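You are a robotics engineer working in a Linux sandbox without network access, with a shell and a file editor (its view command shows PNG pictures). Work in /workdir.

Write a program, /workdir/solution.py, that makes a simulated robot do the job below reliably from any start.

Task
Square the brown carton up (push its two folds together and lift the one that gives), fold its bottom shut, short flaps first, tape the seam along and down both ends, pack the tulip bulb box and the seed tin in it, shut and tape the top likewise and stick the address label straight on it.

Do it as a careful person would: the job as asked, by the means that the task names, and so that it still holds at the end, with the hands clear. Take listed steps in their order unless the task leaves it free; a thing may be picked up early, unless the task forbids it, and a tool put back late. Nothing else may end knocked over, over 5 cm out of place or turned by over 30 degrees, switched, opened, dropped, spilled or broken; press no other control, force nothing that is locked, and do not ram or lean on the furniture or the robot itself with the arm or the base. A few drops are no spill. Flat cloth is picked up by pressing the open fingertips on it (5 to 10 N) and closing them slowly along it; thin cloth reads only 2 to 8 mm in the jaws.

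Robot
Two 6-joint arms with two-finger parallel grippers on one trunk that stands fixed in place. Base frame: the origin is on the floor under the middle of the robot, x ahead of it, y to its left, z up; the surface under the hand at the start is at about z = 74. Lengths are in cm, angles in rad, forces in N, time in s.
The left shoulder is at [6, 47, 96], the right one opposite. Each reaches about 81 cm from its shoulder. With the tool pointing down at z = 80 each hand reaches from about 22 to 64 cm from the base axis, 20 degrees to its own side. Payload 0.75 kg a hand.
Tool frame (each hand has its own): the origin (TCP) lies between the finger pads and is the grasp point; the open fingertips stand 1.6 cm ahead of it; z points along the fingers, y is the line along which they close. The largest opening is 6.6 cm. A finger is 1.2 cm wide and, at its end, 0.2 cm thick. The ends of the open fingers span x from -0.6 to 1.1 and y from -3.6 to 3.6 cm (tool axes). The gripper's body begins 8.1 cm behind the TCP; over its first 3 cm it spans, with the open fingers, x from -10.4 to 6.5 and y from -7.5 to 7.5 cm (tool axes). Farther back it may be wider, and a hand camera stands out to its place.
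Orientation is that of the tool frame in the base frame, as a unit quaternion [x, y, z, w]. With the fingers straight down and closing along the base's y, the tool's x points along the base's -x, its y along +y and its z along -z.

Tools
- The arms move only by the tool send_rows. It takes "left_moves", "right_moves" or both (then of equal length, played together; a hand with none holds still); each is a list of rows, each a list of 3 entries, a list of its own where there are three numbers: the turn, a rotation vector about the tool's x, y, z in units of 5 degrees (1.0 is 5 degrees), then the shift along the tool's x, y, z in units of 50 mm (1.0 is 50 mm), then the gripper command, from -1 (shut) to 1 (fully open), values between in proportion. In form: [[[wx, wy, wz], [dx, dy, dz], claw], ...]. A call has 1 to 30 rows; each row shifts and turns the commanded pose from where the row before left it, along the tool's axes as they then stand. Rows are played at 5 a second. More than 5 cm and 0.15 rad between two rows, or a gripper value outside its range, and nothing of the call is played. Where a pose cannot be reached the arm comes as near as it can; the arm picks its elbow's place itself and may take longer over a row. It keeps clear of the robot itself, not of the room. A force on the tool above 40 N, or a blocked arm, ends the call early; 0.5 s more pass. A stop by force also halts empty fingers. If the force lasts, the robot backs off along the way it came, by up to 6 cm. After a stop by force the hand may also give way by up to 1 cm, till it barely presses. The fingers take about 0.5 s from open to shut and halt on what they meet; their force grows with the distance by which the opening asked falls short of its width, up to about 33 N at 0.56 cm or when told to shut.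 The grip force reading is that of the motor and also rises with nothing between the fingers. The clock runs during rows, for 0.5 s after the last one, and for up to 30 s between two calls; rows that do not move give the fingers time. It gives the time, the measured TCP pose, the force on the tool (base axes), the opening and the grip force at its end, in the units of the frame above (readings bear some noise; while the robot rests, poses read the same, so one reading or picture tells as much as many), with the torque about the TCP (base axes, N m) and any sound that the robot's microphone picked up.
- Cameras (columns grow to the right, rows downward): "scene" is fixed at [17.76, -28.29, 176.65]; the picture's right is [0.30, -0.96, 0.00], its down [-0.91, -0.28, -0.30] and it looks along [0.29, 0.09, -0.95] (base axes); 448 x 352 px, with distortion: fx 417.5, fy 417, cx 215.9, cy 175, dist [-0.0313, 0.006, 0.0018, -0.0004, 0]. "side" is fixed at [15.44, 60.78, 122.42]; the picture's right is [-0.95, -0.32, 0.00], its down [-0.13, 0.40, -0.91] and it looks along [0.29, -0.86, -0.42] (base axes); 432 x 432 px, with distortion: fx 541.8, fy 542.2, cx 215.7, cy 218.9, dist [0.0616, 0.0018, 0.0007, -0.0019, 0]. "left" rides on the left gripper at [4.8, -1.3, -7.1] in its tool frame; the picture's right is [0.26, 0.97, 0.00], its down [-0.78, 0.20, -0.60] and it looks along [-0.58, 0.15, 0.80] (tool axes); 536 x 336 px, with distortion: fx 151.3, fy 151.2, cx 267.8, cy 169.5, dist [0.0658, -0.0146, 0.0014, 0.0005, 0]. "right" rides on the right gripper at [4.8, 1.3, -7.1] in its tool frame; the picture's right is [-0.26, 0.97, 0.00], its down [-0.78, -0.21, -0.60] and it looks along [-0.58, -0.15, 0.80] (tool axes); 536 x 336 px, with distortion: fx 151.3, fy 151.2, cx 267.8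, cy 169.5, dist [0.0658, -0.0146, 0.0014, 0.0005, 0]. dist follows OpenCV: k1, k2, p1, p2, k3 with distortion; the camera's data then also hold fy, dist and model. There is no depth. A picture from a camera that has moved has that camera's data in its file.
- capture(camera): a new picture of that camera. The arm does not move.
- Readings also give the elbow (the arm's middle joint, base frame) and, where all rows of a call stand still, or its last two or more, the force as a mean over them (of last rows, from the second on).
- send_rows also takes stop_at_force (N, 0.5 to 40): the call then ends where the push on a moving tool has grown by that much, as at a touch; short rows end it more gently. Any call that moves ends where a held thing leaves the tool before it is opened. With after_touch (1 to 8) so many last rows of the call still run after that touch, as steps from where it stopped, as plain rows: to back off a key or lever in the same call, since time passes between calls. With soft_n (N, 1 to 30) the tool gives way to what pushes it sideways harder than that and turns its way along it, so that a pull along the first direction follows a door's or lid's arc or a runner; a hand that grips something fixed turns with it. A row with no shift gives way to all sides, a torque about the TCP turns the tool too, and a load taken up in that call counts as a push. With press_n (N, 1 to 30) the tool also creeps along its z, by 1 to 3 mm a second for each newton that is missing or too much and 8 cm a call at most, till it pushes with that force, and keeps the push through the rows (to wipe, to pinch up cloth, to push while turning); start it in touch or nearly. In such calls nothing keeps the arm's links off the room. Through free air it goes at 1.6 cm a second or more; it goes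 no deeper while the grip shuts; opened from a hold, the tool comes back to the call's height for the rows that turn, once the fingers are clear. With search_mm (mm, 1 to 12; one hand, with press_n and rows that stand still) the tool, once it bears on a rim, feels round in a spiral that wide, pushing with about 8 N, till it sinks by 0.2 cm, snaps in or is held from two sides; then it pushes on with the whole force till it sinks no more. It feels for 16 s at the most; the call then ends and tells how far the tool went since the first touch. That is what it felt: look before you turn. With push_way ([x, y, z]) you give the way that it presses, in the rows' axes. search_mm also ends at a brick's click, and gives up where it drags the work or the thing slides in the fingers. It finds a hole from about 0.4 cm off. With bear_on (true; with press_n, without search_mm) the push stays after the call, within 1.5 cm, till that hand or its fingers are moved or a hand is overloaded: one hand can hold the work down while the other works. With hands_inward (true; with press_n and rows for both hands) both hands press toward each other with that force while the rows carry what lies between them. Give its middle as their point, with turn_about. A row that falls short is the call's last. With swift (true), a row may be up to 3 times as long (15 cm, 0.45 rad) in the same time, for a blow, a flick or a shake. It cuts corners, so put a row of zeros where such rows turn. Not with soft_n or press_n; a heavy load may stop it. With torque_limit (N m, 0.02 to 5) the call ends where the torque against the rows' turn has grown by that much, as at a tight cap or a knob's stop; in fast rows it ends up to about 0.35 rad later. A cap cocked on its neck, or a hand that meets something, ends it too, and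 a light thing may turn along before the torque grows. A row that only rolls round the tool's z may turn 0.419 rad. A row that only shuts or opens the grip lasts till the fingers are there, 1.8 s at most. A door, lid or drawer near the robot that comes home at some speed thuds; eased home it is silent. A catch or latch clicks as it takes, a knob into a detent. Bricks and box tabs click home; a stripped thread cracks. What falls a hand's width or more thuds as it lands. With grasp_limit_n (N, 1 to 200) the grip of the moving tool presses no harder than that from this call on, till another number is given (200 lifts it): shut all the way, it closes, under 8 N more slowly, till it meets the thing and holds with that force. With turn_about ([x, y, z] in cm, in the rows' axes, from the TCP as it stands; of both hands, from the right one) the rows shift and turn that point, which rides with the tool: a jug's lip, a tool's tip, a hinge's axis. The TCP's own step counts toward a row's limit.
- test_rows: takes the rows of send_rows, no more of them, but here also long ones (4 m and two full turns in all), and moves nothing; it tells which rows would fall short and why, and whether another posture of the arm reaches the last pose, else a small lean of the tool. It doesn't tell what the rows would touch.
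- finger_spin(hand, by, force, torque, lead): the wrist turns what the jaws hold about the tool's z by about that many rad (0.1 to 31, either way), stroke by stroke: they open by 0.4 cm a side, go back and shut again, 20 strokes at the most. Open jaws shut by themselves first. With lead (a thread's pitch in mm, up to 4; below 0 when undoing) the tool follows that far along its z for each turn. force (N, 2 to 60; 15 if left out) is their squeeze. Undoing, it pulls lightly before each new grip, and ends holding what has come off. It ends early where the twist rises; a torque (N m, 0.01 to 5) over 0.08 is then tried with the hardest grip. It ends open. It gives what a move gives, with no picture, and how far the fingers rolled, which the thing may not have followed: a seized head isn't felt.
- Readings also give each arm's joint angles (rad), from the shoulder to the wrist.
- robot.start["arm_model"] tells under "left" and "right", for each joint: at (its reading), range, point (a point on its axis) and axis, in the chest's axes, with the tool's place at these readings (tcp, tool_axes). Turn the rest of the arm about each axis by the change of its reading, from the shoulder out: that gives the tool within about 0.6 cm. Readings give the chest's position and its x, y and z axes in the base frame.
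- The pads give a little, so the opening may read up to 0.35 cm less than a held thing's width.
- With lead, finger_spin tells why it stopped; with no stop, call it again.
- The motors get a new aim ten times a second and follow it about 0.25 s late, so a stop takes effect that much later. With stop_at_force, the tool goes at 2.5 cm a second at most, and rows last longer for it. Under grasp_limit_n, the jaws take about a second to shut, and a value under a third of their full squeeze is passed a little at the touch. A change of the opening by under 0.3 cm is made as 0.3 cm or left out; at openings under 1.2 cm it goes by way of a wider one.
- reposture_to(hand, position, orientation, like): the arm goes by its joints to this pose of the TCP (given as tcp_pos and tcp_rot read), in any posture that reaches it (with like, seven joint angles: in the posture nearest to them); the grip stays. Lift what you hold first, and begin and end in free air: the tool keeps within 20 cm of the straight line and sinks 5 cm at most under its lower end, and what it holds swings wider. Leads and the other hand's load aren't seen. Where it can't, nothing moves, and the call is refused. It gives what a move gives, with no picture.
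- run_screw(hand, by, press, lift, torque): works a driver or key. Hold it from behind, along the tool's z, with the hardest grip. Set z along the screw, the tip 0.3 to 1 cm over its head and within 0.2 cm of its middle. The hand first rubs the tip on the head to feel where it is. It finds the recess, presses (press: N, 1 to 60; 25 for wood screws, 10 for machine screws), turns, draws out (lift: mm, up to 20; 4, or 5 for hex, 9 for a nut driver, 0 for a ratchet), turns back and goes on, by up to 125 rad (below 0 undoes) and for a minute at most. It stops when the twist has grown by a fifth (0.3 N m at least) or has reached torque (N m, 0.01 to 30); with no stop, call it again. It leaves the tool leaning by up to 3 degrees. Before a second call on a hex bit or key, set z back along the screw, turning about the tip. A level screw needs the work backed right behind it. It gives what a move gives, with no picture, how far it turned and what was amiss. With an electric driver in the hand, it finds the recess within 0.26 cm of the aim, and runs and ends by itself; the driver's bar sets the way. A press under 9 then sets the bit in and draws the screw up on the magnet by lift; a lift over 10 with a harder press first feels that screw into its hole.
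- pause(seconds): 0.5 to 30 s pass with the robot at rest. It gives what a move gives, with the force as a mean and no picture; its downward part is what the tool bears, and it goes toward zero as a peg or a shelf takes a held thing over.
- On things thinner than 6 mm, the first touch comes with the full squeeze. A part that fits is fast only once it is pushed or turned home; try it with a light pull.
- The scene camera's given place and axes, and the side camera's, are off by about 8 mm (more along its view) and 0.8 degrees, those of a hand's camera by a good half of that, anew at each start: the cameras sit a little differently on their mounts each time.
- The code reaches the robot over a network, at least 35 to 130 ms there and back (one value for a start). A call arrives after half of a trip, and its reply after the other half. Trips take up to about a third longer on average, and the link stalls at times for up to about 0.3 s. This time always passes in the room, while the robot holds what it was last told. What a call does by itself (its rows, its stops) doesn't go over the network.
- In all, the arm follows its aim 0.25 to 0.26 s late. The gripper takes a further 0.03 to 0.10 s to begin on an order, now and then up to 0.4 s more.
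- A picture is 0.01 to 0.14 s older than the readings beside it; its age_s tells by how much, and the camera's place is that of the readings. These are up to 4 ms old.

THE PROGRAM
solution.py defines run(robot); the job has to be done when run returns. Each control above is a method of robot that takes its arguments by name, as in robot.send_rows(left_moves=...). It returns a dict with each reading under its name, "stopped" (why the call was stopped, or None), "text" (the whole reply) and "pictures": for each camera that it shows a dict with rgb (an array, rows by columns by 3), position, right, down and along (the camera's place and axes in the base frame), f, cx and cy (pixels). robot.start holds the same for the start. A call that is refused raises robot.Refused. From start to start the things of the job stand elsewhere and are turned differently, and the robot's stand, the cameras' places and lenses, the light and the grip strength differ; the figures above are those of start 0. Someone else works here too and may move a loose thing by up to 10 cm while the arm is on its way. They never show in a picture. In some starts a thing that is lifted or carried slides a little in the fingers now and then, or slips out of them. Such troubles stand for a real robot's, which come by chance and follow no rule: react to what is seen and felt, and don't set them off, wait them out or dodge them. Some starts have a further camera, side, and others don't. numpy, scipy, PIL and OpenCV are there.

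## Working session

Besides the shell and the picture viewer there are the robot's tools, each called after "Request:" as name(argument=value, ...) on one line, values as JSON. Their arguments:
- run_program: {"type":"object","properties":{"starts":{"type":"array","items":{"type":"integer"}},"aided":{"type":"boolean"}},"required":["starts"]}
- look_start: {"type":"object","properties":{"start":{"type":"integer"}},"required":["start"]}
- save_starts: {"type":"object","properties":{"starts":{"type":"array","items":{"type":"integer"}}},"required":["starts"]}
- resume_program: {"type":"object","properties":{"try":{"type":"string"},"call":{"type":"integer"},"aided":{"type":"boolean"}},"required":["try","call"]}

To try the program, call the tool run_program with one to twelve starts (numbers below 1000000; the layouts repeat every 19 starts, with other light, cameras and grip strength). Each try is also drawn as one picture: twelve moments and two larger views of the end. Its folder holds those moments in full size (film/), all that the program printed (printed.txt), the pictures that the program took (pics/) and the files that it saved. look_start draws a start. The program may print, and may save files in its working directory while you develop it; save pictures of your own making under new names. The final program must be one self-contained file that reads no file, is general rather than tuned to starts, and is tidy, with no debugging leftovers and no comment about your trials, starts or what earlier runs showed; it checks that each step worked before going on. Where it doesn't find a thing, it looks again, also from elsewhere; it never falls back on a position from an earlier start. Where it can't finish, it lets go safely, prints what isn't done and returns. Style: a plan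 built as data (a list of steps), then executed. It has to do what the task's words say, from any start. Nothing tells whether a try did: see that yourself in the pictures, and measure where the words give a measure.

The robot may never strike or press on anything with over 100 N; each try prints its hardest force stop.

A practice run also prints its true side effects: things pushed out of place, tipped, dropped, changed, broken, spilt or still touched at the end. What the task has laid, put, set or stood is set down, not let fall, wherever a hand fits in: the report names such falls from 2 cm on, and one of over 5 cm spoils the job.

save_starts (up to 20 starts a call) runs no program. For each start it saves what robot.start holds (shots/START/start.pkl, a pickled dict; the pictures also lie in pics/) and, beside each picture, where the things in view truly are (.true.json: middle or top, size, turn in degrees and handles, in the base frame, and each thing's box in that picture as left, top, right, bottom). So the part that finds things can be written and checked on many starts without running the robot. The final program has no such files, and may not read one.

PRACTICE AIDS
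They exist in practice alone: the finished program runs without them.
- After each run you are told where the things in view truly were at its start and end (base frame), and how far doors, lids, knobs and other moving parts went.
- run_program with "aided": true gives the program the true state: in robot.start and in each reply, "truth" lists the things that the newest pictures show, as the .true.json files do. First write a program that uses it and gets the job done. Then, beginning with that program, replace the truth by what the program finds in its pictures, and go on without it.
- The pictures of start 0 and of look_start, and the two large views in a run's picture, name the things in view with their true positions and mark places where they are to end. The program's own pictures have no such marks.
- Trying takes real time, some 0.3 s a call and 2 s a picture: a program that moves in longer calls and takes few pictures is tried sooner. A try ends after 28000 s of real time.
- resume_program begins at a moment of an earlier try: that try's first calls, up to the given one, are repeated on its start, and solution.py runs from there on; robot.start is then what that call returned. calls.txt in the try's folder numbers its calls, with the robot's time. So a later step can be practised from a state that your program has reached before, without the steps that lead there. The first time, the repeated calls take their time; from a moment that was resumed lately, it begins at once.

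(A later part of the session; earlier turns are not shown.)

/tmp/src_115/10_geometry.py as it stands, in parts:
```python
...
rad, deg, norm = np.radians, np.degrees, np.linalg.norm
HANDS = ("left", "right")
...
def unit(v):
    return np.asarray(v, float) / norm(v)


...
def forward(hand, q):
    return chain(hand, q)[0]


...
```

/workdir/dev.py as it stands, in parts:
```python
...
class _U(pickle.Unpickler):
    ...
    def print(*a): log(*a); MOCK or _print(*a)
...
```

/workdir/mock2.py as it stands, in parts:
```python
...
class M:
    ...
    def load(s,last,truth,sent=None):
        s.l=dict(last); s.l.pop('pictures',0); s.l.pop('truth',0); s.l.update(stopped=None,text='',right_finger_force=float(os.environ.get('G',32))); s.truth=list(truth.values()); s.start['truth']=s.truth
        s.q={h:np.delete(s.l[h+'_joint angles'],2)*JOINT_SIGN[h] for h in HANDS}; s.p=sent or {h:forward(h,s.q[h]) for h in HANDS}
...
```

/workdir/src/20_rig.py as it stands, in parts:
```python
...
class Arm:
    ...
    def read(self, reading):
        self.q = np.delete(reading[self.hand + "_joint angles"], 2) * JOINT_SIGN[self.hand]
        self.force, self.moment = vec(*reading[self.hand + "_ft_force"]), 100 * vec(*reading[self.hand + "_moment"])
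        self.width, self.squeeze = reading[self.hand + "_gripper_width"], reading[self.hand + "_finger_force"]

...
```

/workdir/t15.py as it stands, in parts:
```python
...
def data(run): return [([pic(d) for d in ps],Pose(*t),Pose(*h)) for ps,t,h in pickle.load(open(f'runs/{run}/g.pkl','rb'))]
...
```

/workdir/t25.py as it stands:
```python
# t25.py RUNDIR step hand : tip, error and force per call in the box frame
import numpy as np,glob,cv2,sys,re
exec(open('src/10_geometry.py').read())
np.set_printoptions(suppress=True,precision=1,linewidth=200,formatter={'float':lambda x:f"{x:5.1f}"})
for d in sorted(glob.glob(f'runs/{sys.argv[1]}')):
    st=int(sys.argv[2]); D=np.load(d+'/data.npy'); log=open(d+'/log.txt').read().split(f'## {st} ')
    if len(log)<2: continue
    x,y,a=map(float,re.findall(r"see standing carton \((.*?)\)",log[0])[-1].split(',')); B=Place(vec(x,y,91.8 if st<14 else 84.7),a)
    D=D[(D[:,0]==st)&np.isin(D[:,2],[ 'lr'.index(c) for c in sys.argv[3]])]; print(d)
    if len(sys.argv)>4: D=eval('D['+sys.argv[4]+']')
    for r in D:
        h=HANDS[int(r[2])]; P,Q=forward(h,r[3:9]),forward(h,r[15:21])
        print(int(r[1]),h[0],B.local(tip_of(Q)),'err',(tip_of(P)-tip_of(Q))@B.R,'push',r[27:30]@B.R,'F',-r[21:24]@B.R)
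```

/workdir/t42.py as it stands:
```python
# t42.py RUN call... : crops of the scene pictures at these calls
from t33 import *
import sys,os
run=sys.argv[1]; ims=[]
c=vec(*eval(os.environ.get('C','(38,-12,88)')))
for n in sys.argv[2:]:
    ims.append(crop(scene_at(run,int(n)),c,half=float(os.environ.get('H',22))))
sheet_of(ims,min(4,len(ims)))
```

```bash
cd /workdir && python3 t25.py 116_start75 14 lr ':26' | cut -c1-150; C="(37,-11,88)" H=24 python3 t42.py 116_start75 353 365 377 388
```

```text
runs/116_start75
354 l [-55.0  12.6  21.3] err [ -0.5  -0.2  -0.1] push [  0.0   0.0   0.0] F [ -0.5  -0.6   0.4]
355 l [-15.8  -1.0  21.4] err [  0.1  -0.0   0.1] push [  0.0   0.0   0.0] F [  3.7  -1.6   0.0]
356 r [ 13.8  -1.8  20.6] err [  0.1   0.1  -0.3] push [  0.0   0.0   0.0] F [  2.5   5.0   1.1]
357 l [-14.9  -1.2  14.1] err [  0.1   0.2   0.1] push [  0.0   0.0   0.0] F [  3.7  -0.3   0.4]
357 r [ 14.2  -0.9  14.1] err [  0.0   0.0  -0.1] push [  0.0   0.0   0.0] F [  1.1   0.9   0.8]
358 l [-13.0  -1.2  -0.1] err [  0.1  -0.2  -0.0] push [  0.0   0.0   0.0] F [  3.1  -1.1  -1.9]
358 r [ 12.1  -1.1   0.3] err [  0.2   0.1  -0.5] push [  0.0   0.0   0.0] F [  0.1   2.5  -2.0]
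359 l [-13.0  -1.2  -0.1] err [ -0.2   0.0  -0.1] push [  0.0   0.0   0.0] F [ -4.0   1.1   5.1]
359 r [ 12.1  -1.1   0.3] err [ -0.0   0.1  -0.0] push [  0.0   0.0   0.0] F [ -2.3  -6.2   4.5]
360 l [-13.0  -1.2  -0.1] err [  0.1   0.0   0.1] push [  0.0   0.0   0.0] F [  3.6  -2.5  -2.3]
360 r [ 12.1  -1.1   0.3] err [ -0.1  -0.2   0.0] push [  0.0   0.0   0.0] F [ -2.1  -6.3   2.6]
361 l [-13.0  -1.2  -0.1] err [ -0.1   0.1  -0.2] push [  0.0   0.0   0.0] F [ -1.2   0.1  -2.1]
361 r [ 12.1  -1.1   0.3] err [ -0.0   0.1   0.2] push [  0.0   0.0   0.0] F [  1.9   4.6  -1.6]
362 l [-11.0  -1.3  -0.1] err [ -0.2  -0.1  -0.4] push [  0.0   0.0   0.0] F [  9.2  -0.8  -0.9]
362 r [ 10.1  -1.1   0.3] err [  0.6  -0.1  -0.4] push [  0.0   0.0   0.0] F [ -6.0  -5.1   2.7]
363 l [-11.0  -1.3  -0.1] err [ -0.1  -0.1  -0.5] push [ 17.0  -0.1   0.0] F [ 22.0  -1.8  -1.6]
363 r [ 10.1  -1.1   0.3] err [  0.7   0.1  -0.2] push [-17.0   0.1   0.0] F [-21.6  -5.5   3.1]
364 l [-10.9  -1.2  12.8] err [  0.5   0.9   0.9] push [ 17.0  -0.1   0.5] F [ -1.0  -0.2   4.1]
364 r [ 10.2  -1.0  12.8] err [ -4.5  -0.5   0.5] push [-17.0   0.1   0.5] F [  0.9   0.0   2.1]
366 l [-13.0   0.7  12.5] err [  0.3   0.3   0.5] push [ 17.0  -0.3   0.5] F [ -0.7   0.1  -2.9]
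366 r [  7.4   0.1  12.8] err [ -4.2  -1.2  -0.0] push [-17.0   0.3   0.5] F [  1.6   4.5  -0.8]
367 l [-15.5   3.5  12.2] err [  0.6  -0.0   1.0] push [ 17.0  -1.0   0.5] F [ -0.1   0.3   3.6]
367 r [  5.4   1.3  12.7] err [ -4.3  -1.1   0.3] push [-17.0   1.0   0.5] F [  0.8   6.3  -1.5]
369 l [-17.1   4.7   3.7] err [  0.4  -0.3   1.4] push [  0.0   0.0   0.0] F [ -1.2   0.5   1.9]
369 r [ -1.6   2.5   8.8] err [  0.0   0.1   0.1] push [  0.0   0.0   0.0] F [ -0.3   1.2   1.0]
370 l [-21.8   5.0   7.4] err [  0.1  -0.3   1.4] push [  0.0   0.0   0.0] F [ -2.9  -0.4   2.6]
```

View /workdir/v/a.png

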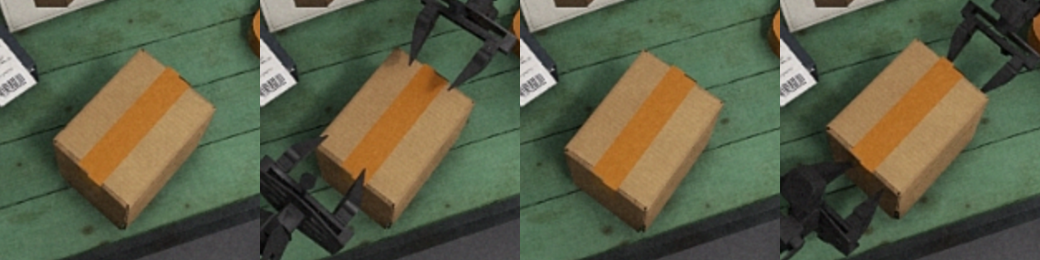

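```bash
cd /workdir && cat > t53.py <<'E'
# t53.py glob.. : squeezes on end walls: attitude of each hand, and whether the carton rose
import numpy as np,glob,sys,re,cv2
exec(open('src/10_geometry.py').read())
np.set_printoptions(suppress=True,precision=1,linewidth=200,formatter={'float':lambda x:f"{x:5.1f}"})
for g in sys.argv[1:]:
  for d in sorted(glob.glob(f'runs/{g}')):
    try: D=np.load(d+'/data.npy')
    except: continue
    log=open(d+'/log.txt').read()
    for st in (14,17,24):
        S=D[D[:,0]==st]; seg=''.join(x.split('\n## ')[0] for x in log.split(f'## {st} ')[1:])
        zs=[float(m.split()[2]) for m in re.findall(r"c=\[(.*?)\]",seg)]
        tz=[float(m.split()[2]) for m in re.findall(r"l tip \[(.*?)\]",seg)]
        calls=sorted(set(S[:,1])); prev=0; out=[]
        for c in calls:
            R=S[S[:,1]==c]
            if len(R)<2: prev=0; continue
            p=norm(R[0,27:30])
            if p>10 and prev<5:
                o=''
                for r in R:
                    h=HANDS[int(r[2])]; P=forward(h,r[3:9]); n=unit(r[27:30])
                    o+=f" {h[0]} n={P.R.T@n*57.3} up={(P.R.T@Z)[0]:.1f} F={-r[21:24]@n:.0f}"
                out.append(o)
            prev=p
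        if out: print(d[5:],st,out[0],len(out),[(a,b) for a,b in zip(tz,zs)][:2])
E
python3 t53.py '115_*' '116_*' | cut -c1-190
```

```text
115_start36 14  l n=[ 15.1   3.2  55.2] up=0.9 F=25 r n=[ 18.9  -2.3  54.0] up=0.9 F=23 1 [(98.0, 99.1), (86.6, 84.9)]
115_start36 17  l n=[-30.8  -3.7  48.1] up=-0.8 F=14 r n=[-27.5   3.3  50.2] up=-0.9 F=14 3 [(80.5, 79.2), (80.4, 79.2)]
115_start50 14  l n=[-16.4   0.2  54.9] up=-0.9 F=14 r n=[-20.1   2.4  53.6] up=-0.9 F=14 2 [(87.8, 86.6), (98.0, 98.9)]
115_start50 17  l n=[-27.7  -0.8  50.2] up=-0.9 F=16 r n=[-25.9   1.9  51.1] up=-0.9 F=14 1 [(80.4, 79.2)]
115_start52 14  l n=[ 15.7  -1.8  55.1] up=0.9 F=19 r n=[ 16.0  -0.7  55.0] up=1.0 F=19 1 [(98.0, 99.0), (86.6, 84.8)]
115_start52 17  l n=[-32.0   2.3  47.5] up=-0.8 F=15 r n=[-24.5   1.5  51.8] up=-0.9 F=13 1 [(80.5, 79.2)]
115_start58 14  l n=[ 17.7   2.9  54.4] up=0.9 F=21 r n=[ 20.2  -0.9  53.6] up=0.9 F=18 1 [(98.0, 99.1), (86.6, 84.9)]
115_start58 17  l n=[-33.2  -5.9  46.3] up=-0.8 F=16 r n=[-28.6   0.3  49.6] up=-0.9 F=13 1 [(80.4, 79.2)]
115_start58 24  l n=[-28.4  -7.1  49.3] up=-0.9 F=18 r n=[-28.5   0.1  49.7] up=-0.9 F=16 3 [(80.5, 79.2), (80.4, 79.2)]
115_start59 14  l n=[ 15.5  -5.7  54.9] up=0.9 F=18 r n=[ 20.6   4.3  53.3] up=0.9 F=17 1 [(98.0, 99.0), (86.6, 85.3)]
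115_start59 17  l n=[-32.0   5.6  47.2] up=-0.8 F=16 r n=[-28.6  -4.7  49.5] up=-0.9 F=12 2 [(80.5, 79.2), (80.4, 79.2)]
115_start60 14  l n=[ 14.8   0.6  55.4] up=0.9 F=22 r n=[ 16.9  -2.6  54.7] up=1.0 F=21 1 [(98.0, 98.8), (86.6, 85.1)]
115_start60 17  l n=[-31.3  -1.3  48.0] up=-0.8 F=14 r n=[-25.5   2.0  51.3] up=-0.9 F=12 1 [(80.4, 79.2)]
115_start61 14  l n=[ 18.5   4.5  54.0] up=0.9 F=23 r n=[ 21.5  -1.9  53.1] up=0.9 F=22 1 [(98.0, 99.1), (86.6, 85.0)]
115_start61 17  l n=[-34.2  -4.9  45.7] up=-0.8 F=18 r n=[-29.4   1.6  49.1] up=-0.9 F=13 1 [(80.4, 79.2)]
115_start62 14  l n=[ 14.7   0.0  55.4] up=0.9 F=23 r n=[ 21.8   2.4  53.0] up=0.9 F=22 1 [(98.0, 98.9), (86.6, 85.0)]
115_start62 17  l n=[-30.7   0.5  48.4] up=-0.8 F=14 r n=[-29.6  -2.9  49.0] up=-0.9 F=12 1 [(80.5, 79.2)]
115_start62 24  l n=[-31.0   0.5  48.2] up=-0.8 F=16 r n=[-29.6  -2.8  49.0] up=-0.9 F=13 4 [(80.4, 79.2), (80.5, 79.2)]
115_start63 14  l n=[ 15.5  -2.2  55.1] up=0.9 F=25 r n=[ 14.9  -7.4  54.8] up=1.0 F=21 1 [(98.0, 98.6), (86.6, 85.3)]
115_start63 17  l n=[-32.5   2.7  47.1] up=-0.8 F=16 r n=[-23.9   8.3  51.4] up=-0.9 F=12 2 [(80.5, 79.2), (80.4, 79.2)]
115_start64 14  l n=[ 12.1  -6.8  55.6] up=0.9 F=26 r n=[ 19.0   1.0  54.0] up=0.9 F=22 1 [(98.0, 98.8), (86.6, 85.1)]
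115_start65 14  l n=[ 14.8  -2.7  55.3] up=0.9 F=23 r n=[ 19.2  -0.2  54.0] up=0.9 F=20 1 [(98.0, 99.1), (86.6, 84.6)]
115_start65 17  l n=[-31.3   2.3  47.9] up=-0.8 F=17 r n=[-27.7  -0.1  50.2] up=-0.9 F=13 1 [(80.4, 79.2)]
116_start32 14  l n=[ 20.9  -2.6  53.3] up=0.9 F=21 r n=[ 21.5   0.1  53.1] up=0.9 F=20 6 [(98.0, 86.6), (87.8, 86.6)]
116_start32 17  l n=[-31.8   1.6  47.6] up=-0.8 F=16 r n=[-29.6  -0.3  49.1] up=-0.9 F=13 1 [(80.5, 79.2), (104.2, 79.3)]
116_start62 14  l n=[ 21.8  -0.4  53.0] up=0.9 F=20 r n=[ 24.7   2.4  51.6] up=0.9 F=20 3 [(87.8, 86.6), (98.0, 86.6)]
116_start64 14  l n=[ 19.7  -6.6  53.4] up=0.9 F=19 r n=[ 22.1   1.2  52.9] up=0.9 F=16 5 [(98.0, 86.6), (87.8, 86.6)]
116_start68 14  l n=[ 16.0  -1.2  55.0] up=0.9 F=23 r n=[ 19.7  -1.9  53.8] up=0.9 F=23 1 [(98.0, 98.9), (86.6, 84.6)]
116_start68 17  l n=[-32.4   0.5  47.3] up=-0.8 F=16 r n=[-26.7   0.7  50.7] up=-0.9 F=14 1 [(80.4, 79.3)]
116_start68 24  l n=[-32.5   0.7  47.2] up=-0.8 F=16 r n=[-26.3   0.8  50.9] up=-0.9 F=13 1 [(80.4, 79.2)]
116_start70 14  l n=[ 28.5  -2.4  49.6] up=0.8 F=23 r n=[ 27.0  -1.1  50.5] up=0.9 F=20 1 [(98.0, 94.7)]
116_start72 14  l n=[-18.7   2.7  54.1] up=-0.9 F=18 r n=[-20.6   3.3  53.4] up=-0.9 F=14 6 [(87.8, 86.7), (98.0, 86.6)]
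116_start74 14  l n=[ 22.5   2.7  52.6] up=0.9 F=23 r n=[ 22.0  -2.7  52.8] up=0.9 F=20 1 [(98.0, 86.6), (86.6, 86.6)]
116_start75 14  l n=[ 22.3  -4.9  52.5] up=0.9 F=22 r n=[ 24.2   0.1  52.0] up=0.9 F=22 6 [(98.0, 86.6), (87.8, 86.6)]
116_start75 17  l n=[-30.3   4.9  48.4] up=-0.8 F=17 r n=[-28.8  -0.3  49.5] up=-0.9 F=14 1 [(80.4, 79.2)]
116_start75 24  l n=[-30.3   4.6  48.4] up=-0.8 F=18 r n=[-29.0  -0.1  49.4] up=-0.9 F=16 1 [(80.4, 79.2)]
116_start77 14  l n=[ 17.9   3.6  54.3] up=0.9 F=22 r n=[ 20.3  -0.6  53.6] up=0.9 F=19 1 [(98.0, 98.9), (86.6, 84.6)]
116_start77 17  l n=[-27.0  -4.6  50.4] up=-0.8 F=13 r n=[-28.4   0.4  49.8] up=-0.9 F=12 1 [(80.5, 79.2)]
116_start77 24  l n=[-27.1  -4.3  50.3] up=-0.8 F=16 r n=[-28.3   0.1  49.8] up=-0.9 F=14 1 [(80.4, 79.2)]
116_start78 14  l n=[ 22.6  -5.8  52.3] up=0.9 F=21 r n=[ 24.3   4.0  51.7] up=0.9 F=19 5 [(98.0, 86.6), (87.8, 86.6)]
116_start78 17  l n=[-34.2   3.2  45.9] up=-0.8 F=14 r n=[-28.3  -5.0  49.6] up=-0.9 F=13 1 [(80.4, 79.2)]
```

```bash
cd /workdir && cat src/85_steps.py
```

```text
# ---------------------------------------------------------------- the steps and their checks

def calibrate(job):
    job.rig.park()
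    views = job.eyes.survey("left") + job.eyes.survey("right")
    expect(len(views) > 5, "the hand cameras did not make out the table")
    misfit = job.eyes.calibrate(views)
    job.trace("misfit", misfit)
    for hand in HANDS:
        expect(sum(view[0] == hand and m < 60 for view, m in zip(views, misfit)) > 3, f"the {hand} views disagree")


def take_stock(job):
    job.find_label()
    job.find_table()
    job.find_gun()
    job.find_lying_carton()
    for item in (TULIPS, TIN):
        job.find_item(item)
    job.places = {"gun": job.gun, "flat": lying_place(job),
                  "bottom": standing_place(job, ON_FLAPS, standing_needs(ON_FLAPS), 67.5, 12),
                  "packing": standing_place(job, ON_BOTTOM, standing_needs(ON_BOTTOM)[:1], 59, 24),
                  "top": standing_place(job, ON_BOTTOM, standing_needs(ON_BOTTOM), 66.5, 12)}
    job.trace("places")


def clear_way(job, item):
    room = working_room(job)
    if item_strain(job, item, job.find_item(item), room) > 0.1:
        move_item(job, item, waiting_place(job, item, room))
        expect(item_strain(job, item, job.find_item(item), room) < 1, f"the {item.name} is still in the way")


def place_carton(job):
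    def off():
        return max(norm(job.flat.at(s) - goal.at(s)) for s in (0, FLAT))

    def good():
        return off() < 1.5 or off() < 4 and lying_strain(job, job.flat) < lying_strain(job, goal) + 1 + 2 * job.attempt

    goal = job.places["flat"]
    job.find_lying_carton()
    if not good():
        slide_carton(job, goal)
        job.find_lying_carton()
        expect(good(), "the flat carton did not come along")


def open_carton(job):
    job.find_lying_carton()
    if job.angle < 12:
        place_carton(job)
        crack_carton(job, 24 + 3 * min(job.attempt, 3), (0.32, 0.38, 0.26, 0.45)[job.attempt % 4])
        job.find_lying_carton()
    expect(job.angle >= 12, "the fold did not give")


def square_carton(job):
    job.find_lying_carton()
    overbend_carton(job, best_shift(job, job.flat, lying_needs()[-1], pinch_needs(85))[1])
    job.find_lying_carton()
    expect(72 < job.angle < 105, "the carton is not square")


def raise_carton(job):
    job.find_lying_carton()
    goal, top = job.places["bottom"], top_wall(job.flat, job.angle)

    def dislike(way):
        leeway = job.rig.right.posture(to_near_flap(top, *way) + standing_up(top, goal, *way))[0]
        return needs[way].strain(job, job.flat) + way[0] / 10 + abs(way[1]) / 50 + shortfall(20 * (leeway - 0.1))

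    needs = pinch_needs(job.angle)
    way = sorted(needs, key=dislike)[job.attempt]
    job.trace("pinch", way, dislike(way))
    stand_carton(job, goal, *way)
    job.find_box(job.box, OPEN)


def bring_carton(job, stage, within=2):
    """Shift the carton till it stands at its place for a stage, or nearly."""
    goal = job.places[stage]
    for attempt in range(5):
        job.find_box(job.box, job.flaps)
        (along, aside, _), turned = job.box.local(goal.p), abs(goal.yaw - job.box.yaw)
        if max(np.hypot(along, aside), turned / 3) < within + max(attempt - 2, 0):
            return
        expect(attempt < 4, "the carton did not come along")
        if job.flaps != SHUT and stage == "bottom":
            tow_carton(job, goal)
        elif job.flaps != SHUT and max(abs(along), turned / 3) < min(abs(aside), 3):
            tow_carton(job, job.box.moved(t=aside))
        else:
            shift_carton(job, goal)


def fold_short_flaps(job, stage):
    bring_carton(job, stage, 3)
    crease_short_flaps(job)
    job.rig.park()
    job.find_box(job.box, CREASED)


def fold_first_long_flap(job, stage):
    bring_carton(job, stage, 3.5)
    if job.flaps == AJAR:
        catch_far_flap(job)
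    else:
        pin_short_flaps(job)
        job.trace("box")
        fold_far_flap(job)
    job.trace("box")


def fold_second_long_flap(job):
    holding, job.holding, job.flaps = job.holding, None, AJAR
    if holding != across_seam:
        fold_near_flap(job, 0 if holding else 6)
        job.trace("box")
        hand_over_flaps(job)
        job.rig.park("right")
    job.find_box(job.box, SHUT, lookouts=())
    job.holding = across_seam


def fetch_gun(job):
    job.find_box(job.box, SHUT, lookouts=())
    job.find_gun()
    take_gun(job)


def tape_seam(job):
    rig, strip = job.rig, Strip(job)
    strip.start()
    strip.run_along()
    strip.finish()
    rig.move(left=[shifted(rig.left.target, by) for by in (3 * Z, job.box.way(-10, 8, 14))], push={"left": 0 * Z})
    job.holding = None
    rig.park("left")


def put_gun_back(job):
    def at_home():
        job.find_gun()
        return job.gun_roll == 0 and norm(job.gun.at(9) - home.at(9)) < 4 and abs(wrap(job.gun.yaw - home.yaw)) < 25

    home = job.places["gun"]
    if not job.held and not at_home():
        job.rig.left.grip = 1
        job.rig.fly(left=shifted(across_seam(job.box), 3 * Z))
        take_gun(job)
        job.rig.park("left")
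    if job.held:
        return_gun(job)
    expect(at_home(), "the tape gun is out of place")
    job.find_box(job.box, SHUT)


def turn_carton(job):
    bring_carton(job, "bottom", 3.5 - 2.5 * job.attempt)
    turn_over(job)
    job.find_box(job.box, OPEN)


def pack_item(job, item):
    def contents():
        return job.cover("card", job.box.moved(z=-3), LONG - 0.5, WIDE - 0.5)[1]

    def inside():
        job.find_box(job.box, OPEN)
        return (contents() > job.filled + item.length * item.width / 2.2
                or box_block(job.box).distance(job.find_item(item).p, level=True) < 0)

    if not inside():
        pack(job, item)
        expect(inside(), f"the {item.name} is not in the carton")
    job.filled = contents()


def clear_feeder(job):
    job.find_label()
    job.places["labelling"] = labelling_place(job)
    job.trace("az", job.box.local(job.places["labelling"].p), job.places["labelling"].yaw - job.box.yaw)
    bring_carton(job, "labelling", 1.8)


def fetch_label(job):
    job.find_label()
    grips = label_grips(job)
    take_label(job, *min(grips, key=lambda grip: label_strain(job.box, *grips[grip])))
    job.trace("az", job.label_grip, label_strain(job.box, *grips[job.label_grip]), grips[job.label_grip][1], 10 * job.rig.left.posture([at_label(job.box.moved(t=LABEL_SIDE), job.label_grip[0], 0, 0.6, 26)])[0])
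    ahead = Place(tip_of(job.rig.left.pose), job.box.yaw).moved(4, 0, -2)
    expect(job.cover("metal", ahead, 3, 4)[0] > 8, "the label is not in the fingers")


def label_carton(job):
    stick_label(job)
    job.find_box(job.box, SHUT)
    label, _ = job.find("label", lambda picture: locate([picture], label_shape, job.box.moved(t=LABEL_SIDE)), 0.5)
    expect(abs(label.yaw - job.box.yaw) < 10, "the label is not straight")


Step = namedtuple("Step", "what action details tries back", defaults=((), 1, 0))  # back: steps to repeat before a new try

PLAN = [
    Step("calibrate the arms", calibrate, tries=2),
    Step("find the things", take_stock, tries=2),
    Step("stand the tulip bulb box out of the way", clear_way, (TULIPS,), 4),
    Step("stand the seed tin out of the way", clear_way, (TIN,), 4),
    Step("slide the flat carton to where there is room", place_carton, tries=4),
    Step("push the folds together and lift one", open_carton, tries=8),
    Step("square the carton up", square_carton, tries=3),
    Step("stand the carton bottom up", raise_carton, tries=3),
    Step("fold the bottom's short flaps", fold_short_flaps, ("bottom",), 2),
    Step("fold the bottom's far long flap", fold_first_long_flap, ("bottom",), 4),
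    Step("fold the bottom's near long flap", fold_second_long_flap, tries=3, back=1),
    Step("take the tape gun", fetch_gun, tries=4),
    Step("tape the bottom", tape_seam, tries=3, back=2),
    Step("put the tape gun back", put_gun_back, tries=4),
    Step("turn the carton over", turn_carton, tries=2),
    Step("pack the tulip bulb box", pack_item, (TULIPS,), 3),
    Step("pack the seed tin", pack_item, (TIN,), 3),
    Step("slide the carton to where both arms reach it", bring_carton, ("top",), 2),
    Step("fold the top's short flaps", fold_short_flaps, ("top",), 2),
    Step("fold the top's far long flap", fold_first_long_flap, ("top",), 4),
    Step("fold the top's near long flap", fold_second_long_flap, tries=3, back=1),
    Step("take the tape gun again", fetch_gun, tries=4),
    Step("tape the top", tape_seam, tries=3, back=2),
    Step("put the tape gun back again", put_gun_back, tries=4),
    Step("make room at the label feeder", clear_feeder, tries=2),
    Step("peel the label off the feeder", fetch_label, tries=3),
    Step("stick the label on", label_carton),
]


def back_off(rig, arm):
    """Take the load off the fingers, whether they squeeze or spread, and draw them back."""
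    if arm.grip < grip_for(arm.width - 0.15):
        rig.jaws(**{arm.hand: 1})
    elif grip_for(arm.width) < arm.grip < 1:
        rig.jaws(**{arm.hand: grip_for(arm.width / 2)})
    back = shifted(arm.target, 2 * Z - 5 * arm.target.R[:, 2])
    if not arm.parked and arm.leeway(arm.goal, [arm.target, back]) > 0:
        rig.move(**{arm.hand: back}, step=1.5)


def let_go(job, hands):
    """Stop pushing, lay the gun down and take the hands clear; tell whether that worked."""
    rig = job.rig
    for _ in range(3):
        try:
            if job.held and rig.right.width > 1.5:
                return_gun(job)
            job.held = None
            rig.right.bear()
            rig.play({hand: [rig.arms[hand].q] * 3 for hand in hands}, push=dict.fromkeys(hands, 0 * Z))
            for hand in hands:
                back_off(rig, rig.arms[hand])
            rig.park(*hands)
            return True
        except (Trouble, rig.robot.Refused) as trouble:
            print(f"Trouble with letting go: {trouble}")
    return False


def carry_out(job, plan, done=0):
    """Work through the plan; give the number of steps done."""
    failures = [0] * len(plan)
    while done < len(plan):
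        step, job.attempt = plan[done], failures[done]
        job.trace("step", done)
        try:
            step.action(job, *step.details)
            done += 1
        except (Trouble, ValueError, job.rig.robot.Refused) as trouble:
            print(f"Trouble with '{step.what}': {trouble}")
            failures[done] += 1
            if not let_go(job, HANDS[bool(job.holding):]) or failures[done] == step.tries:
                let_go(job, HANDS)
                break
            done -= step.back
    return done


def run(robot):
    done = carry_out(Job(robot), PLAN)
    if done < len(PLAN):
        print("Not done:", "; ".join(step.what for step in PLAN[done:]))
    else:
        print("The carton is packed, taped and labelled.")
```

```bash
cd /workdir && cat src/45_job.py src/40_things.py
```

```text
# ---------------------------------------------------------------- finding the things

LOOKOUT = {"left": tip(vec(24, 14, 108), aim(-25, 78)), "right": tip(vec(26, -38, 108), aim(0, 78))}
ALL_ROUND = range(-180, 180, 10)
# Angles of an end's flaps: near, far, left and right.
OPEN, CREASED, STRAINED, AJAR, SHUT = (0, 0, 0, 0), (0, 0, 53, 53), (0, 12, 80, 80), (5, 50, 85, 85), (90, 90, 90, 90)
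HELD = 34, 0, 0.2, 0.5, 0, 0  # how the gun mostly hangs in the pinch


def held_pose(angle, along, across, up, roll, yaw):
    """The gun in the tool's frame, swung by angle from the fingers' line."""
    R = turn(Y, angle - 90) @ rot(rad(vec(roll, 0, yaw)))
    return Pose(R @ vec(along, across, up), R)


class Job:
    """The robot and what is known of the things on its table."""

    def __init__(self, robot):
        self.rig = Rig(robot)
        self.eyes = Eyes(self.rig)
        self.attempt = 0  # of the step at hand
        self.table = self.leaflet = self.label = self.gun = None
        self.flat, self.angle = None, 0  # the lying carton's left fold, and how far it is raised
        self.box, self.flaps = None, OPEN  # the middle of the standing carton's upper creases, and the flaps there
        self.gun_roll = 0  # other than 0 where the gun has fallen
        self.held, self.slant = None, 0  # the gun in the right hand, and its angle to the fingers
        self.holding = None  # how the left hand holds the flaps down
        self.items, self.filled = {}, 0  # where the items are, and how much of the carton's floor they cover
        self.places = {}  # where the carton is to be for each stage, and where the gun belongs
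        self.label_grip = None  # azimuth and pitch of the fingers that hold the label

    def views(self, lookouts=HANDS):
        """The scene camera's picture, then those of the hands, raised over the table."""
        yield self.eyes.look()
        for hand in lookouts:
            self.rig.arms[hand].grip = 1
            self.rig.fly(**{hand: LOOKOUT[hand]})
            self.rig.stay(hand, rows=2)
            picture = self.eyes.look(hand)
            self.rig.park(hand)
            yield picture

    def find(self, name, seek, needed, lookouts=HANDS):
        for picture in self.views(lookouts):
            place, extras, match = seek(picture)
            self.report(name, place, extras, match, picture)
            if match >= needed:
                return place, extras
        raise Trouble(f"the {name} is not to be seen")

    def fixtures(self, with_gun=True):
        return [STAND, *self.leaflet, *feeder_blocks(self.label), *(gun_blocks(self.gun) if with_gun else ())]

    def clearance(self, points, aim_at=None):
        """The gap between points and all things but the one that is aimed at."""
        blocks = self.fixtures(aim_at is not self.gun)
        blocks += [item_block(item, place) for item, place in self.items.items() if item is not aim_at]
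        blocks += [box_block(self.box, FLAP * (self.flaps != SHUT))] if self.box not in (None, aim_at) else []
        return min(block.distance(points).min() for block in blocks)

    def find_table(self):
        """The table's outline, and the leaflet that leans at its back."""
        picture, grid = self.eyes.look(), floor_grid()
        wood = morph(morph(is_green(picture.sample(picture.log, grid)), cv2.MORPH_CLOSE, 3), cv2.MORPH_OPEN, 7)
        if wood.sum() * CELL**2 < 1500:
            raise Trouble("the table is not to be seen")
        self.table = ConvexHull(grid[wood, :2]).equations
        pale = (picture.sample(picture.shades["pale"], grid) > 0) & (self.inland(grid) > 0)
        for block in feeder_blocks(self.label):
            pale &= block.distance(grid, level=True) > 5
        sheet, self.leaflet = largest(morph(pale, cv2.MORPH_CLOSE, 3)), []
        if sheet.sum() * CELL**2 > 130:
            middle, (s, t), yaw = cv2.minAreaRect(grid[sheet, :2].astype(np.float32))
            self.leaflet = [Block(Place(vec(*middle, TABLE) + 0.5 * z * X, yaw), both_ways(s / 2), both_ways(t / 2), (0, z + 4))
                            for z in (0, 4, 8, 12)]

    def inland(self, points):
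        """How far within the table's outline points lie."""
        return -(points[..., :2] @ self.table[:, :2].T + self.table[:, 2]).max(-1)

    def find_label(self):
        def barred(points):
            return box_block(self.box).distance(points, level=True) < 2 if self.box else False

        self.label, _ = self.find("label", lambda picture: locate(
            [picture], label_shape, search(picture, feeder_shape(), LABEL_LEVEL, ALL_ROUND, barred)), 0.55)

    def find_gun(self):
        def seek(picture):
            found = [(locate([picture], lambda: gun_shape(roll), search(picture, gun_shape(roll)[:2], GUN_LEVEL, ALL_ROUND)), roll)
                     for roll in ((0, 90, 180) if self.gun else (0,))]
            return max(((place, [roll], match - 0.1 * (roll == 90)) for (place, _, match), roll in found), key=lambda found: found[2])

        self.gun, (self.gun_roll,) = self.find("tape gun", seek, 0.5, ["right"])

    def seek_item(self, picture, item):
        near = [(block, 7) for block in self.leaflet] + [(block, 1) for block in feeder_blocks(self.label)]
        near += [(item_block(TULIPS, self.items[TULIPS]), 1)] if item == TIN else []

        def barred(points):
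            return np.any([self.inland(points) < -1, *[block.distance(points, level=True) < by for block, by in near]], 0)

        guesses = [search(picture, item_shape(item), TABLE, range(0, 180, 10) if item.oblong else [0], barred)]
        guesses += [self.items[item]] if item in self.items else []
        return max((locate([picture], lambda: item_shape(item), guess) for guess in guesses), key=lambda found: found[2])

    def find_item(self, item):
        self.items[item], _ = self.find(item.name, lambda picture: self.seek_item(picture, item), 0.6)
        return self.items[item]

    def confirm_item(self, item):
        """Make sure, from the left hand just over it, that an item is still where it was seen."""
        picture, place = self.eyes.look("left"), self.items[item]
        seen, _, match = locate([picture], lambda: item_shape(item), place)
        self.report(item.name, seen, (), match, picture)
        if match < 0.65 or norm(seen.p - place.p) > 0.9 or item.oblong and abs(seen.yaw - place.yaw) > 8:
            raise Trouble(f"the {item.name} has been moved")

    def cover(self, shade, place, *halves):
        """How much of a level rectangle shows a shade, and how much does not."""
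        picture, points = self.eyes.look(), place.world(cuboid(*[np.arange(-half, half, CELL) for half in halves], 0))
        shown = picture.sample(picture.shades[shade], points[None]) > 0.5
        self.trace("floor", shown.sum() * CELL**2, (~shown).sum() * CELL**2)
        return shown.sum() * CELL**2, (~shown).sum() * CELL**2

    def find_lying_carton(self):
        """From one side, raised walls can look like a shifted carton; so a fit near what is expected counts for more."""
        angles = (2,) if self.angle < 8 else (2, 15, 23, 33, 48, 68, 87, 105)

        def merit(found):
            place, (angle,), match = found
            return match - (min(0.03 * norm(place.p - self.flat.p) + 0.003 * abs(angle - self.angle), 0.15) if self.flat else 0)

        def seek(picture):
            return max((locate([picture], tube_shape, search(picture, tube_shape(angle), TABLE, range(-135, -39, 5)),
                               [angle], (3, 3, 10, min(angle / 2, 6))) for angle in angles), key=merit)

        self.flat, (self.angle,) = self.find("lying carton", seek, 0.6)

    def find_box(self, near, flaps, lookouts=HANDS):
        """Look for the standing carton near a place, and where the most card shows."""
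        level, shut = near.p[2], flaps == SHUT
        bends = [0.1] * 4 if shut else (20 if flaps == AJAR else 1.5, 5 + flaps[1], 3, 3)
        spread = 2, 2, 8, 8 if level == ON_FLAPS and not shut else 1, *bends, 0.12, 0.12
        grid = floor_grid((TABLE + level + FLAP * (not shut)) / 2)

        def seek(picture):
            card = (picture.sample(picture.shades["card"], grid) > 0) & (self.inland(grid) > -8)
            outline = largest(morph(ndimage.binary_fill_holes(card), cv2.MORPH_OPEN, 8))
            guesses = [near] + [Place((*grid[outline, :2].mean(0), level), near.yaw + by) for by in (0, -25, 25) if outline.any()]
            return max((locate([picture], lambda *x: box_shape(level, *x), guess, (0, *flaps, 0, 0), spread)
                        for guess in guesses), key=lambda found: found[2])

        self.box, _ = self.find("standing carton", seek, 0.5 if shut else 0.55, lookouts)
        self.flaps = flaps

    def find_gun_in_hand(self):
        """See how far the gun has swung in the pinch, from above and from between the left fingers."""
        tool, pictures = self.rig.right.pose, [self.eyes.look(), self.eyes.look("left")]
        shape = gun_shape() + [("card", cuboid((21, 24.3), (-2.2, -2), (-2.4, 2.4)))]

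        def model(x):
            held = held_pose(*x)
            return [(shade, (corners @ held.R.T + held.p) @ tool.R.T + tool.p) for shade, corners in shape]

        x, match = max((fit(pictures, model, vec(angle, *HELD[1:]), (8, 0.5, 0.2, 0.3, 1.5, 1.5))
                        for angle in range(20, 70, 8)), key=lambda found: found[1])
        self.report("held", None, x, match, pictures[0])
        if match < 0.12:
            raise Trouble("the tape gun is not to be seen in the hand")
        self.hold_gun(held_pose(*x))

    def hold_gun(self, held):
        self.held = held
        self.slant = deg(np.arctan2(held.R[0, 0], held.R[2, 0]))
        self.rig.right.bear(GUN_WEIGHT, *[held.p + held.R @ point for point in (GUN_CENTRE, ROLLER)])


# ---------------------------------------------------------------- the things' measures and shapes

CARD, FLAP = 0.35, 7.5
LONG, WIDE, HIGH = 10.68, 7.68, 5.15  # from the carton's middle to its walls' and long flaps' creases
FLAT = 2 * (LONG + WIDE)  # from fold to fold of the flat carton
ON_FLAPS, ON_BOTTOM = TABLE + 2 * HIGH + FLAP - 0.05, TABLE + 2 * HIGH + 0.1  # heights of the upper creases
ROLLER, ROLLER_RADIUS = vec(23.45, -3.27, 0), 1.25  # in the gun's frame, from the handle's middle
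NOSE, GUN_LEVEL = 24.0, TABLE + 2.9
GUN_WEIGHT, GUN_CENTRE = 4.0, vec(13, 1.2, 0)
PAD_GRIP = 1.07  # torque (N cm) that the pads hold for each newton of squeeze
PINCH = 0.6  # how far ahead of the TCP a handle pivots
LABEL, LABEL_LEVEL = (11.4, 7.6), TABLE + 7.5

# An item's stowage: how far right of the carton's middle it goes, and the turn, tilt and lean of the hand there.
Item = namedtuple("Item", "name length width height oblong weight stowage")
TULIPS = Item("tulip bulb box", 13.0, 5.2, 7.0, True, 1.5, (-0.3, 90, 5, 0))
TIN = Item("seed tin", 5.5, 5.5, 7.5, False, 1.0, (-5.7, 141, 1, 16))


def both_ways(half):
    return -half, half


def tube_shape(angle):
    """The lying carton, from its left fold, with its side walls raised by angle."""
    s, z = 2 * WIDE * cos(angle), 2 * WIDE * abs(sin(angle))
    ends, width = vec(0.22, 2 * LONG - 0.22), both_ways(HIGH + FLAP + 0.1)
    return [("card", np.vstack([cuboid(ends, width, (0, CARD)), cuboid(ends + s, width, z + 1.5 * CARD)]))]


def box_shape(level, shear=0, near=0, far=0, left=0, right=0, *sway):
    """The standing carton, from the middle of its upper creases, with its flaps bent in by these angles."""
    def walls(z):
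        return cuboid(both_ways(LONG + CARD / 2), both_ways(WIDE + CARD / 2), z)

    def flap(out, half, reach, z, angle):
        crease = np.outer(both_ways(half), np.cross(Z, out)) + (reach + CARD / 2) * out + z * Z
        return np.vstack([crease, crease + FLAP * (cos(angle) * Z - sin(angle) * out)])

    parts = [walls((-2 * HIGH, 0))]
    if level == ON_FLAPS:
        parts.append(np.vstack([walls(-2 * HIGH), walls(TABLE - level) + (*sway, 0)]))
    if near < 80:
        parts += [flap(-Y, LONG - 0.2, WIDE, 0, near), flap(Y, LONG - 0.2, WIDE, 0, far)]
    if left < 30:
        parts += [flap(-X, WIDE - 0.3, LONG, -0.4, left), flap(X, WIDE - 0.3, LONG, -0.4, right)]
    parts = [("card", part) for part in parts] + [("lit card", walls(CARD / 2))] * int(near >= 80)
    return [(shade, part + np.outer(part[:, 1] * sin(shear), X)) for shade, part in parts]


def item_shape(item):
    if item.oblong:
        return [("pale", cuboid(both_ways(item.length / 2), both_ways(item.width / 2), (0, item.height)))]
    return [("metal", drum(0, 0, item.height, item.width / 2))]


def label_shape():
    return [("paper", cuboid(both_ways(LABEL[0] / 2), both_ways(LABEL[1] / 2), 0))]


def feeder_shape():
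    """The label, and the feeder's top on three sides of it."""
    rims = ((6.2, 8.5), (-6, 6)), ((-3, 8), (4.3, 6)), ((-3, 8), (-6, -4.3))
    return label_shape() + [("grey", cuboid(s, t, 0)) for s, t in rims]


def gun_shape(roll=0):
    """The gun, rolled about its handle: on its side plate (0), on edge (90) or on its other side (180)."""
    plate = vec((5, -1.4, -2.8), (24.1, -3.9, -2.8), (24.2, -3, -2.8), (16, 4.3, -2.8), (5, 4.3, -2.8))
    faces = {0: [("red", drum(12.4, 2.5, 2.5, 3.8))], 90: [], 180: [("pale", plate)]}
    parts = [("red", cuboid((-6, 5.5 + cos(roll) / 2), (-1.2, 1.2), (-1.7, 1.7))), *faces[roll],
             ("card", drum(12.4, 2.5, (-2.4, 2.4), 5.5))]
    return [(shade, corners @ turn(X, -roll)) for shade, corners in parts]


class Block:
    """A level box that stands for a thing in the way."""

    def __init__(self, place, s, t, z):
        low, high = vec(s, t, z).T
        self.place, self.half = place.moved(*(low + high) / 2), (high - low) / 2

    def distance(self, points, level=False):
        return (np.abs(self.place.local(points)) - self.half)[..., :2 if level else 3].max(-1)


def item_block(item, place):
    return Block(place, both_ways(item.length / 2), both_ways(item.width / 2), (0, item.height))


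def box_block(box, flaps=0):
    return Block(box, both_ways(LONG + CARD / 2), both_ways(WIDE + CARD / 2), (TABLE - box.p[2], CARD + flaps))


def feeder_blocks(label):
    return [Block(label, (-3.3, 8.6), (-6.2, 6.2), (-9, 0)), Block(label, (-5.7, 0), (-3.8, 3.8), (-3, 0))]


def gun_blocks(gun):
    return [Block(gun, s, t, (-4, 2.9)) for s, t in (((-6, 6), (-1.2, 1.2)), ((5, 18), (-3, 8)), ((18, 24.7), (-4.5, 3)))]


ORIGIN = Place((0, 0, 0), 0)
STAND = Block(ORIGIN, (-40, STAND_FRONT), (-90, 90), (0, STAND_TOP))
```

```bash
cd /workdir && cat src/80_plan.py; cat ma.sh
```

```text
# ---------------------------------------------------------------- finding room for each stage

HAND_BODY = np.vstack([cuboid((-1.3, 1.3), np.linspace(-7.5, 7.5, 5), (-9.8, -7.5)),
                       cuboid((-10.6, -6), (-2.3, 0, 2.3), (-14, -10)),
                       cuboid(6.5, (-2, 2), -8.3), cuboid(5.3, (-2, 2), -7.2),
                       cuboid((-2.5, 2.5), (-3, 3), (-22, -18, -14))])


def hand_points(poses, width=6.6):
    fingers = [cuboid(both_ways(0.6 + 0.28 * back), both_ways(width / 2 + 0.2 + 0.33 * back), FINGERTIP - back)
               for back in (0, 3, 6)]
    return np.vstack([np.vstack([HAND_BODY, *fingers]) @ pose.R.T + pose.p for pose in poses])


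def sheet(s, t, z):
    """Points all over a level rectangle with these ends."""
    return cuboid(*[np.linspace(*ends, int((ends[1] - ends[0]) / 3.5) + 2) for ends in (s, t)], z)


def shortfall(*margins):
    return sum(min(margin, 0) ** 2 for margin in margins)


class Need:
    """What a stage needs, in the carton's frame: free room, table underfoot, and hands in reach."""

    def __init__(self, room, feet=None, width=6.6, taping=False, **poses):
        self.room = np.vstack([room, *[hand_points(path, width) for path in poses.values()]])
        self.feet, self.taping, self.poses = feet, taping, poses

    def strain(self, job, place):
        points = place.world(self.room) + Z
        points = points[points[:, 2] < TABLE + 16]
        gaps = vec(*[block.distance(points).min(initial=9) for block in job.fixtures(not self.taping)])
        margins = [*2 * (gaps - 1.5), *5 * (gaps - 0.9)]
        for hand, path in self.poses.items():
            path = [place.pose(pose) for pose in path]
            reach = [norm(pose.p - HAND * pose.R[:, 2] - SHOULDER[hand]) for pose in path]
            joints = vec(PARK[hand], *[q - job.rig.arms[hand].offset for pose in path for q in postures(hand, pose)])
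            margins += [58.5 - max(reach), 5 * (60 - max(reach)), (min(reach) - 20) / 2,
                        15 * (np.abs(joints[:, 4]).min() - 0.25), 30 * (JOINT_HIGH[1] - 0.07 - joints[:, 1].max())]
        if self.feet is not None:
            margins.append(job.inland(place.world(self.feet)).min() / 2)
        return shortfall(*margins)


@cache
def lying_needs():
    """For sliding the flat carton, for cracking it, for raising its walls, and for leaning them over."""
    across = both_ways(HIGH + FLAP - 1)
    feet, body = cuboid((0, 2 * LONG), both_ways(HIGH + 4), 0), sheet((1, FLAT - 1), across, 0.5)
    leaning = np.vstack([sheet((-z, 2 * LONG), both_ways(HIGH + FLAP + 0.5), z) for z in (0, 4, 7.5, 11)])
    stops = [behind_left_fold(ORIGIN, s, 0, angle) for s, angle in product((-3, 0), (0, 100))]
    return (Need(body),
            Need(body, feet, 0, left=[at_left_fold(ORIGIN, s, 0) for s in (1, -2)],
                 right=[at_right_fold(ORIGIN, 1, z) for z in (0, 10)]),
            Need(body, left=stops, right=[shifted(astride_fold(ORIGIN, 15, 0), 2.2 * X)]),
            Need(leaning, feet, left=stops, right=[astride_fold(ORIGIN, 135)]))


@cache
def pinch_needs(angle):
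    """For each direction from which the right hand can pinch the near flap, the most level first."""
    top = top_wall(ORIGIN, angle)
    return {way: Need(top.p, right=to_near_flap(top, *way)[1:]) for way in product((13, 18, 23), (0, -15, -30))}


@cache
def standing_needs(level):
    """With the upper creases at level: for setting the carton down, for folding its flaps, and for taping them."""
    low, turned, slack = TABLE - level, *((0, 2) if level == ON_FLAPS else (180, 1))
    body = sheet(both_ways(LONG + slack), both_ways(WIDE + slack), (low + 2, low + 5))
    feet = cuboid(both_ways(LONG + 2 * slack - 4), both_ways(WIDE + 2 * slack - 4), 0)
    left, right = ([at_ends(ORIGIN.moved(z=-HIGH - 1.3 * cos(turned)), way * turned, 3, turned / 10, 15 * way)[hand] for way in (1, -1)]
                   for hand in HANDS)
    holds = [across_seam(ORIGIN), beside_seam(ORIGIN)]
    stages = (-15, 3, -5), (-15, -5, 0), (13, -4.5, -90), (17, -3, -42)
    gun = np.vstack([drum(12.4, 2.5, (-2.5, 2.5), 5.5), cuboid((-6, 0, 6), (-1.2, 1.2), (-1.7, 1.7)),
                     cuboid((22, 24.7), (-4.5, 2), (-3, 0, 3))])
    return (Need(body, feet, left=left, right=right + [ORIGIN.tool(0, WIDE, 5, 90, 87, -90)] * (level == ON_FLAPS)),
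            Need(Z, left=[at_short_flap(ORIGIN, -1, 100, -25, 25), at_far_flap(ORIGIN, 90), *holds]),
            Need(np.vstack([gun @ pose.R.T + pose.p for pose in (gun_over(ORIGIN, *stage) for stage in stages)]), taping=True,
                 right=[with_gun(held_pose(*HELD), ORIGIN, *stage) for stage in stages]))


def standing_place(job, level, needs, distance, slew):
    """A free place at about that distance from the left shoulder, with the seam pointing to it within slew."""
    rated = []
    for az, farther, yaw in product(range(-76, -51), (-6, -4.5, -3, -2, -1, 0, 1, 2), range(-slew, 13, 4)):
        place = Place((*(SHOULDER["left"] + (distance + farther) * heading(az))[:2], level), az + yaw)
        dislike = ((az + 61) / 10) ** 2 + (farther / (1.5 if farther > 0 else 4)) ** 2 + (1.2 * yaw / slew) ** 2
        rated.append((sum(need.strain(job, place) for need in needs) + dislike, place))
    return min(rated, key=lambda r: r[0])[1]


def best_shift(job, flat, leaning, pinches):
    """The strain and the shift of the best place, right of flat, to lean the walls over and pinch the flap."""
    return min((leaning.strain(job, flat.moved(shift)) + shift / 15
                + min(need.strain(job, flat.moved(shift)) + (pitch - 13) / 10 for (pitch, _), need in pinches.items()), shift)
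               for shift in (0, 4, 8, 12))


def opening_strain(job, flat):
    """How ill suited a place is for opening the carton; the right arm pushes hard only on a line near its shoulder."""
    _, cracking, raising, _ = lying_needs()
    return (cracking.strain(job, flat) + raising.strain(job, flat)
            + shortfall((18 - abs(flat.yaw + 88)) / 4, (40 + flat.local(SHOULDER["right"])[1]) / 3))


def lying_strain(job, flat):
    return opening_strain(job, flat) + best_shift(job, flat, lying_needs()[-1], pinch_needs(85))[0]


def lying_place(job):
    """Where to square the carton: where it lies, unless there is too little room or reach there."""
    start, sliding = job.flat, lying_needs()[0]

    def effort(place):
        return norm(place.at(FLAT / 2) - start.at(FLAT / 2)) / 10 + abs(place.yaw - start.yaw) / 8 + (place is not start)

    places = [start] + [Place((x, y, TABLE), start.yaw + yaw) for x, y, yaw in
                        product(range(26, 51, 2), range(-18, 7, 2), range(-24, 25, 6))]
    places.sort(key=lambda place: effort(place) + opening_strain(job, place))
    return min(places[:60], key=lambda place: effort(place) + lying_strain(job, place)
               + sum(sliding.strain(job, start.toward(place, share)) for share in (0.3, 0.6)))


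def label_grips(job):
    """For each azimuth and pitch of the left fingers at the label: the room that they need, and their drawback."""
    grips = {}
    for az, pitch in product((-20, -30, -10, -40), (12, 20, 28)):
        way = to_label(job, az, pitch)
        room = hand_points(way[1:5], 3.3)
        grips[az, pitch] = room, (abs(az + 20) / 20 + (pitch - 12) / 8 + shortfall(
            2 * (STAND.distance(room).min() - 0.7), 20 * (job.rig.left.posture(way)[0] - 0.1)))
    return grips


def label_strain(box, room, drawback):
    return drawback + shortfall(box_block(box).distance(room).min() - 1.5)


def labelling_place(job):
    """Where the shut carton leaves the left hand room at the feeder."""
    ends = at_ends(ORIGIN.moved(z=1.3 - HIGH), 180, 3, 18)
    sliding = Need(sheet(both_ways(LONG), both_ways(WIDE), -5), cuboid(both_ways(LONG - 3), both_ways(WIDE - 3), 0),
                   left=[ends["left"]], right=[ends["right"]])
    laying = Need(Z, left=[at_label(ORIGIN.moved(t=LABEL_SIDE), -20, pitch=26)])
    grips = label_grips(job).values()

    def cost(place):
        way = norm(place.p - job.box.p)
        return (min(label_strain(place, *grip) for grip in grips) + laying.strain(job, place)
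                + (way > 0) * (1 + way / 10 + sliding.strain(job, place)))

    return min((job.box.moved(yaw=by / 2).moved(way, yaw=by / 2) for way, by in [(0, 0), *product(range(3, 20, 2), range(-40, 11, 10))]), key=cost)


def working_room(job):
    """Points that the carton and the hands will sweep in the stages still to come before packing."""
    points = [job.places["bottom"].world(need.room) for need in standing_needs(ON_FLAPS)]
    points += [job.places["packing"].world(standing_needs(ON_BOTTOM)[0].room)]
    sliding, cracking, raising, leaning = lying_needs()
    flat = job.places["flat"]
    shift = best_shift(job, flat, leaning, pinch_needs(85))[1]
    points += [job.flat.toward(flat, share).world(sliding.room) for share in (0, 0.5)]
    points += [flat.world(cracking.room), flat.world(raising.room), flat.moved(shift).world(leaning.room)]
    points = np.vstack(points)
    return points[points[:, 2] < TABLE + 11]


def item_strain(job, item, place, room, margin=0):
    """How badly an item at place is in the way, or out of easy reach."""
    reach = norm((place.p - SHOULDER["left"])[:2])
    beside = box_block(job.places["packing"]).distance(place.world(cuboid(0, both_ways(4 * item.oblong), 0)), level=True).min()
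    return shortfall(item_block(item, place).distance(room).min() - 2 - margin, beside - 6.5 - margin, 57 - margin - reach, (reach - 24) / 2)


def footprint(item, place):
    return place.world(sheet(both_ways(item.length / 2), both_ways(item.width / 2), 1))


def crowding(points, blocks):
    return shortfall(*[2 * (block.distance(points, level=True).min() - 3) for block in blocks])


def waiting_places(job, item, room, blocks):
    """The best free places on the table for an item, each with its cost."""
    start, rated = job.items[item], []
    for x, y, yaw in product(range(20, 60, 2), range(0, 44, 2), range(-90, 90, 30) if item.oblong else [0]):
        place = Place((x, y, TABLE), start.yaw * item.oblong + yaw)
        points = footprint(item, place)
        footing = job.inland(points).min() - 2
        if footing > -1:
            rated.append((item_strain(job, item, place, room, 1) + item_strain(job, item, place, room, 4) / 20
                          + norm(place.p - start.p) / 20 + abs(yaw) / 120 + shortfall(2 * footing) + crowding(points, blocks), place))
    return sorted(rated, key=lambda r: r[0])[:60]


def waiting_place(job, item, room):
    """Where an item can wait, leaving a place for the other one if that has to move as well."""
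    other = TIN if item == TULIPS else TULIPS
    ours = waiting_places(job, item, room, [*job.fixtures(), item_block(other, job.items[other])])
    moves = item_strain(job, other, job.items[other], room) > 0.1
    theirs = [(cost, footprint(other, place)) for cost, place in waiting_places(job, other, room, job.fixtures())] if moves else []
    return min(ours, key=lambda r: r[0] + min(
        (cost + crowding(points, [item_block(item, r[1])]) for cost, points in theirs), default=0))[1]
#!/bin/bash
export OMP_NUM_THREADS=1 OPENBLAS_NUM_THREADS=1
python3 mock2.py 0 1 2 3 4 5 6 7 8 9 > /tmp/m1.txt 2>&1 &
python3 mock2.py 10 11 12 13 14 15 16 17 18 > /tmp/m2.txt 2>&1; wait; cat /tmp/m1.txt /tmp/m2.txt | sed "s/'//g; s/leaflet \[.*\]))\]//; s/calls //; s/rows //"
```

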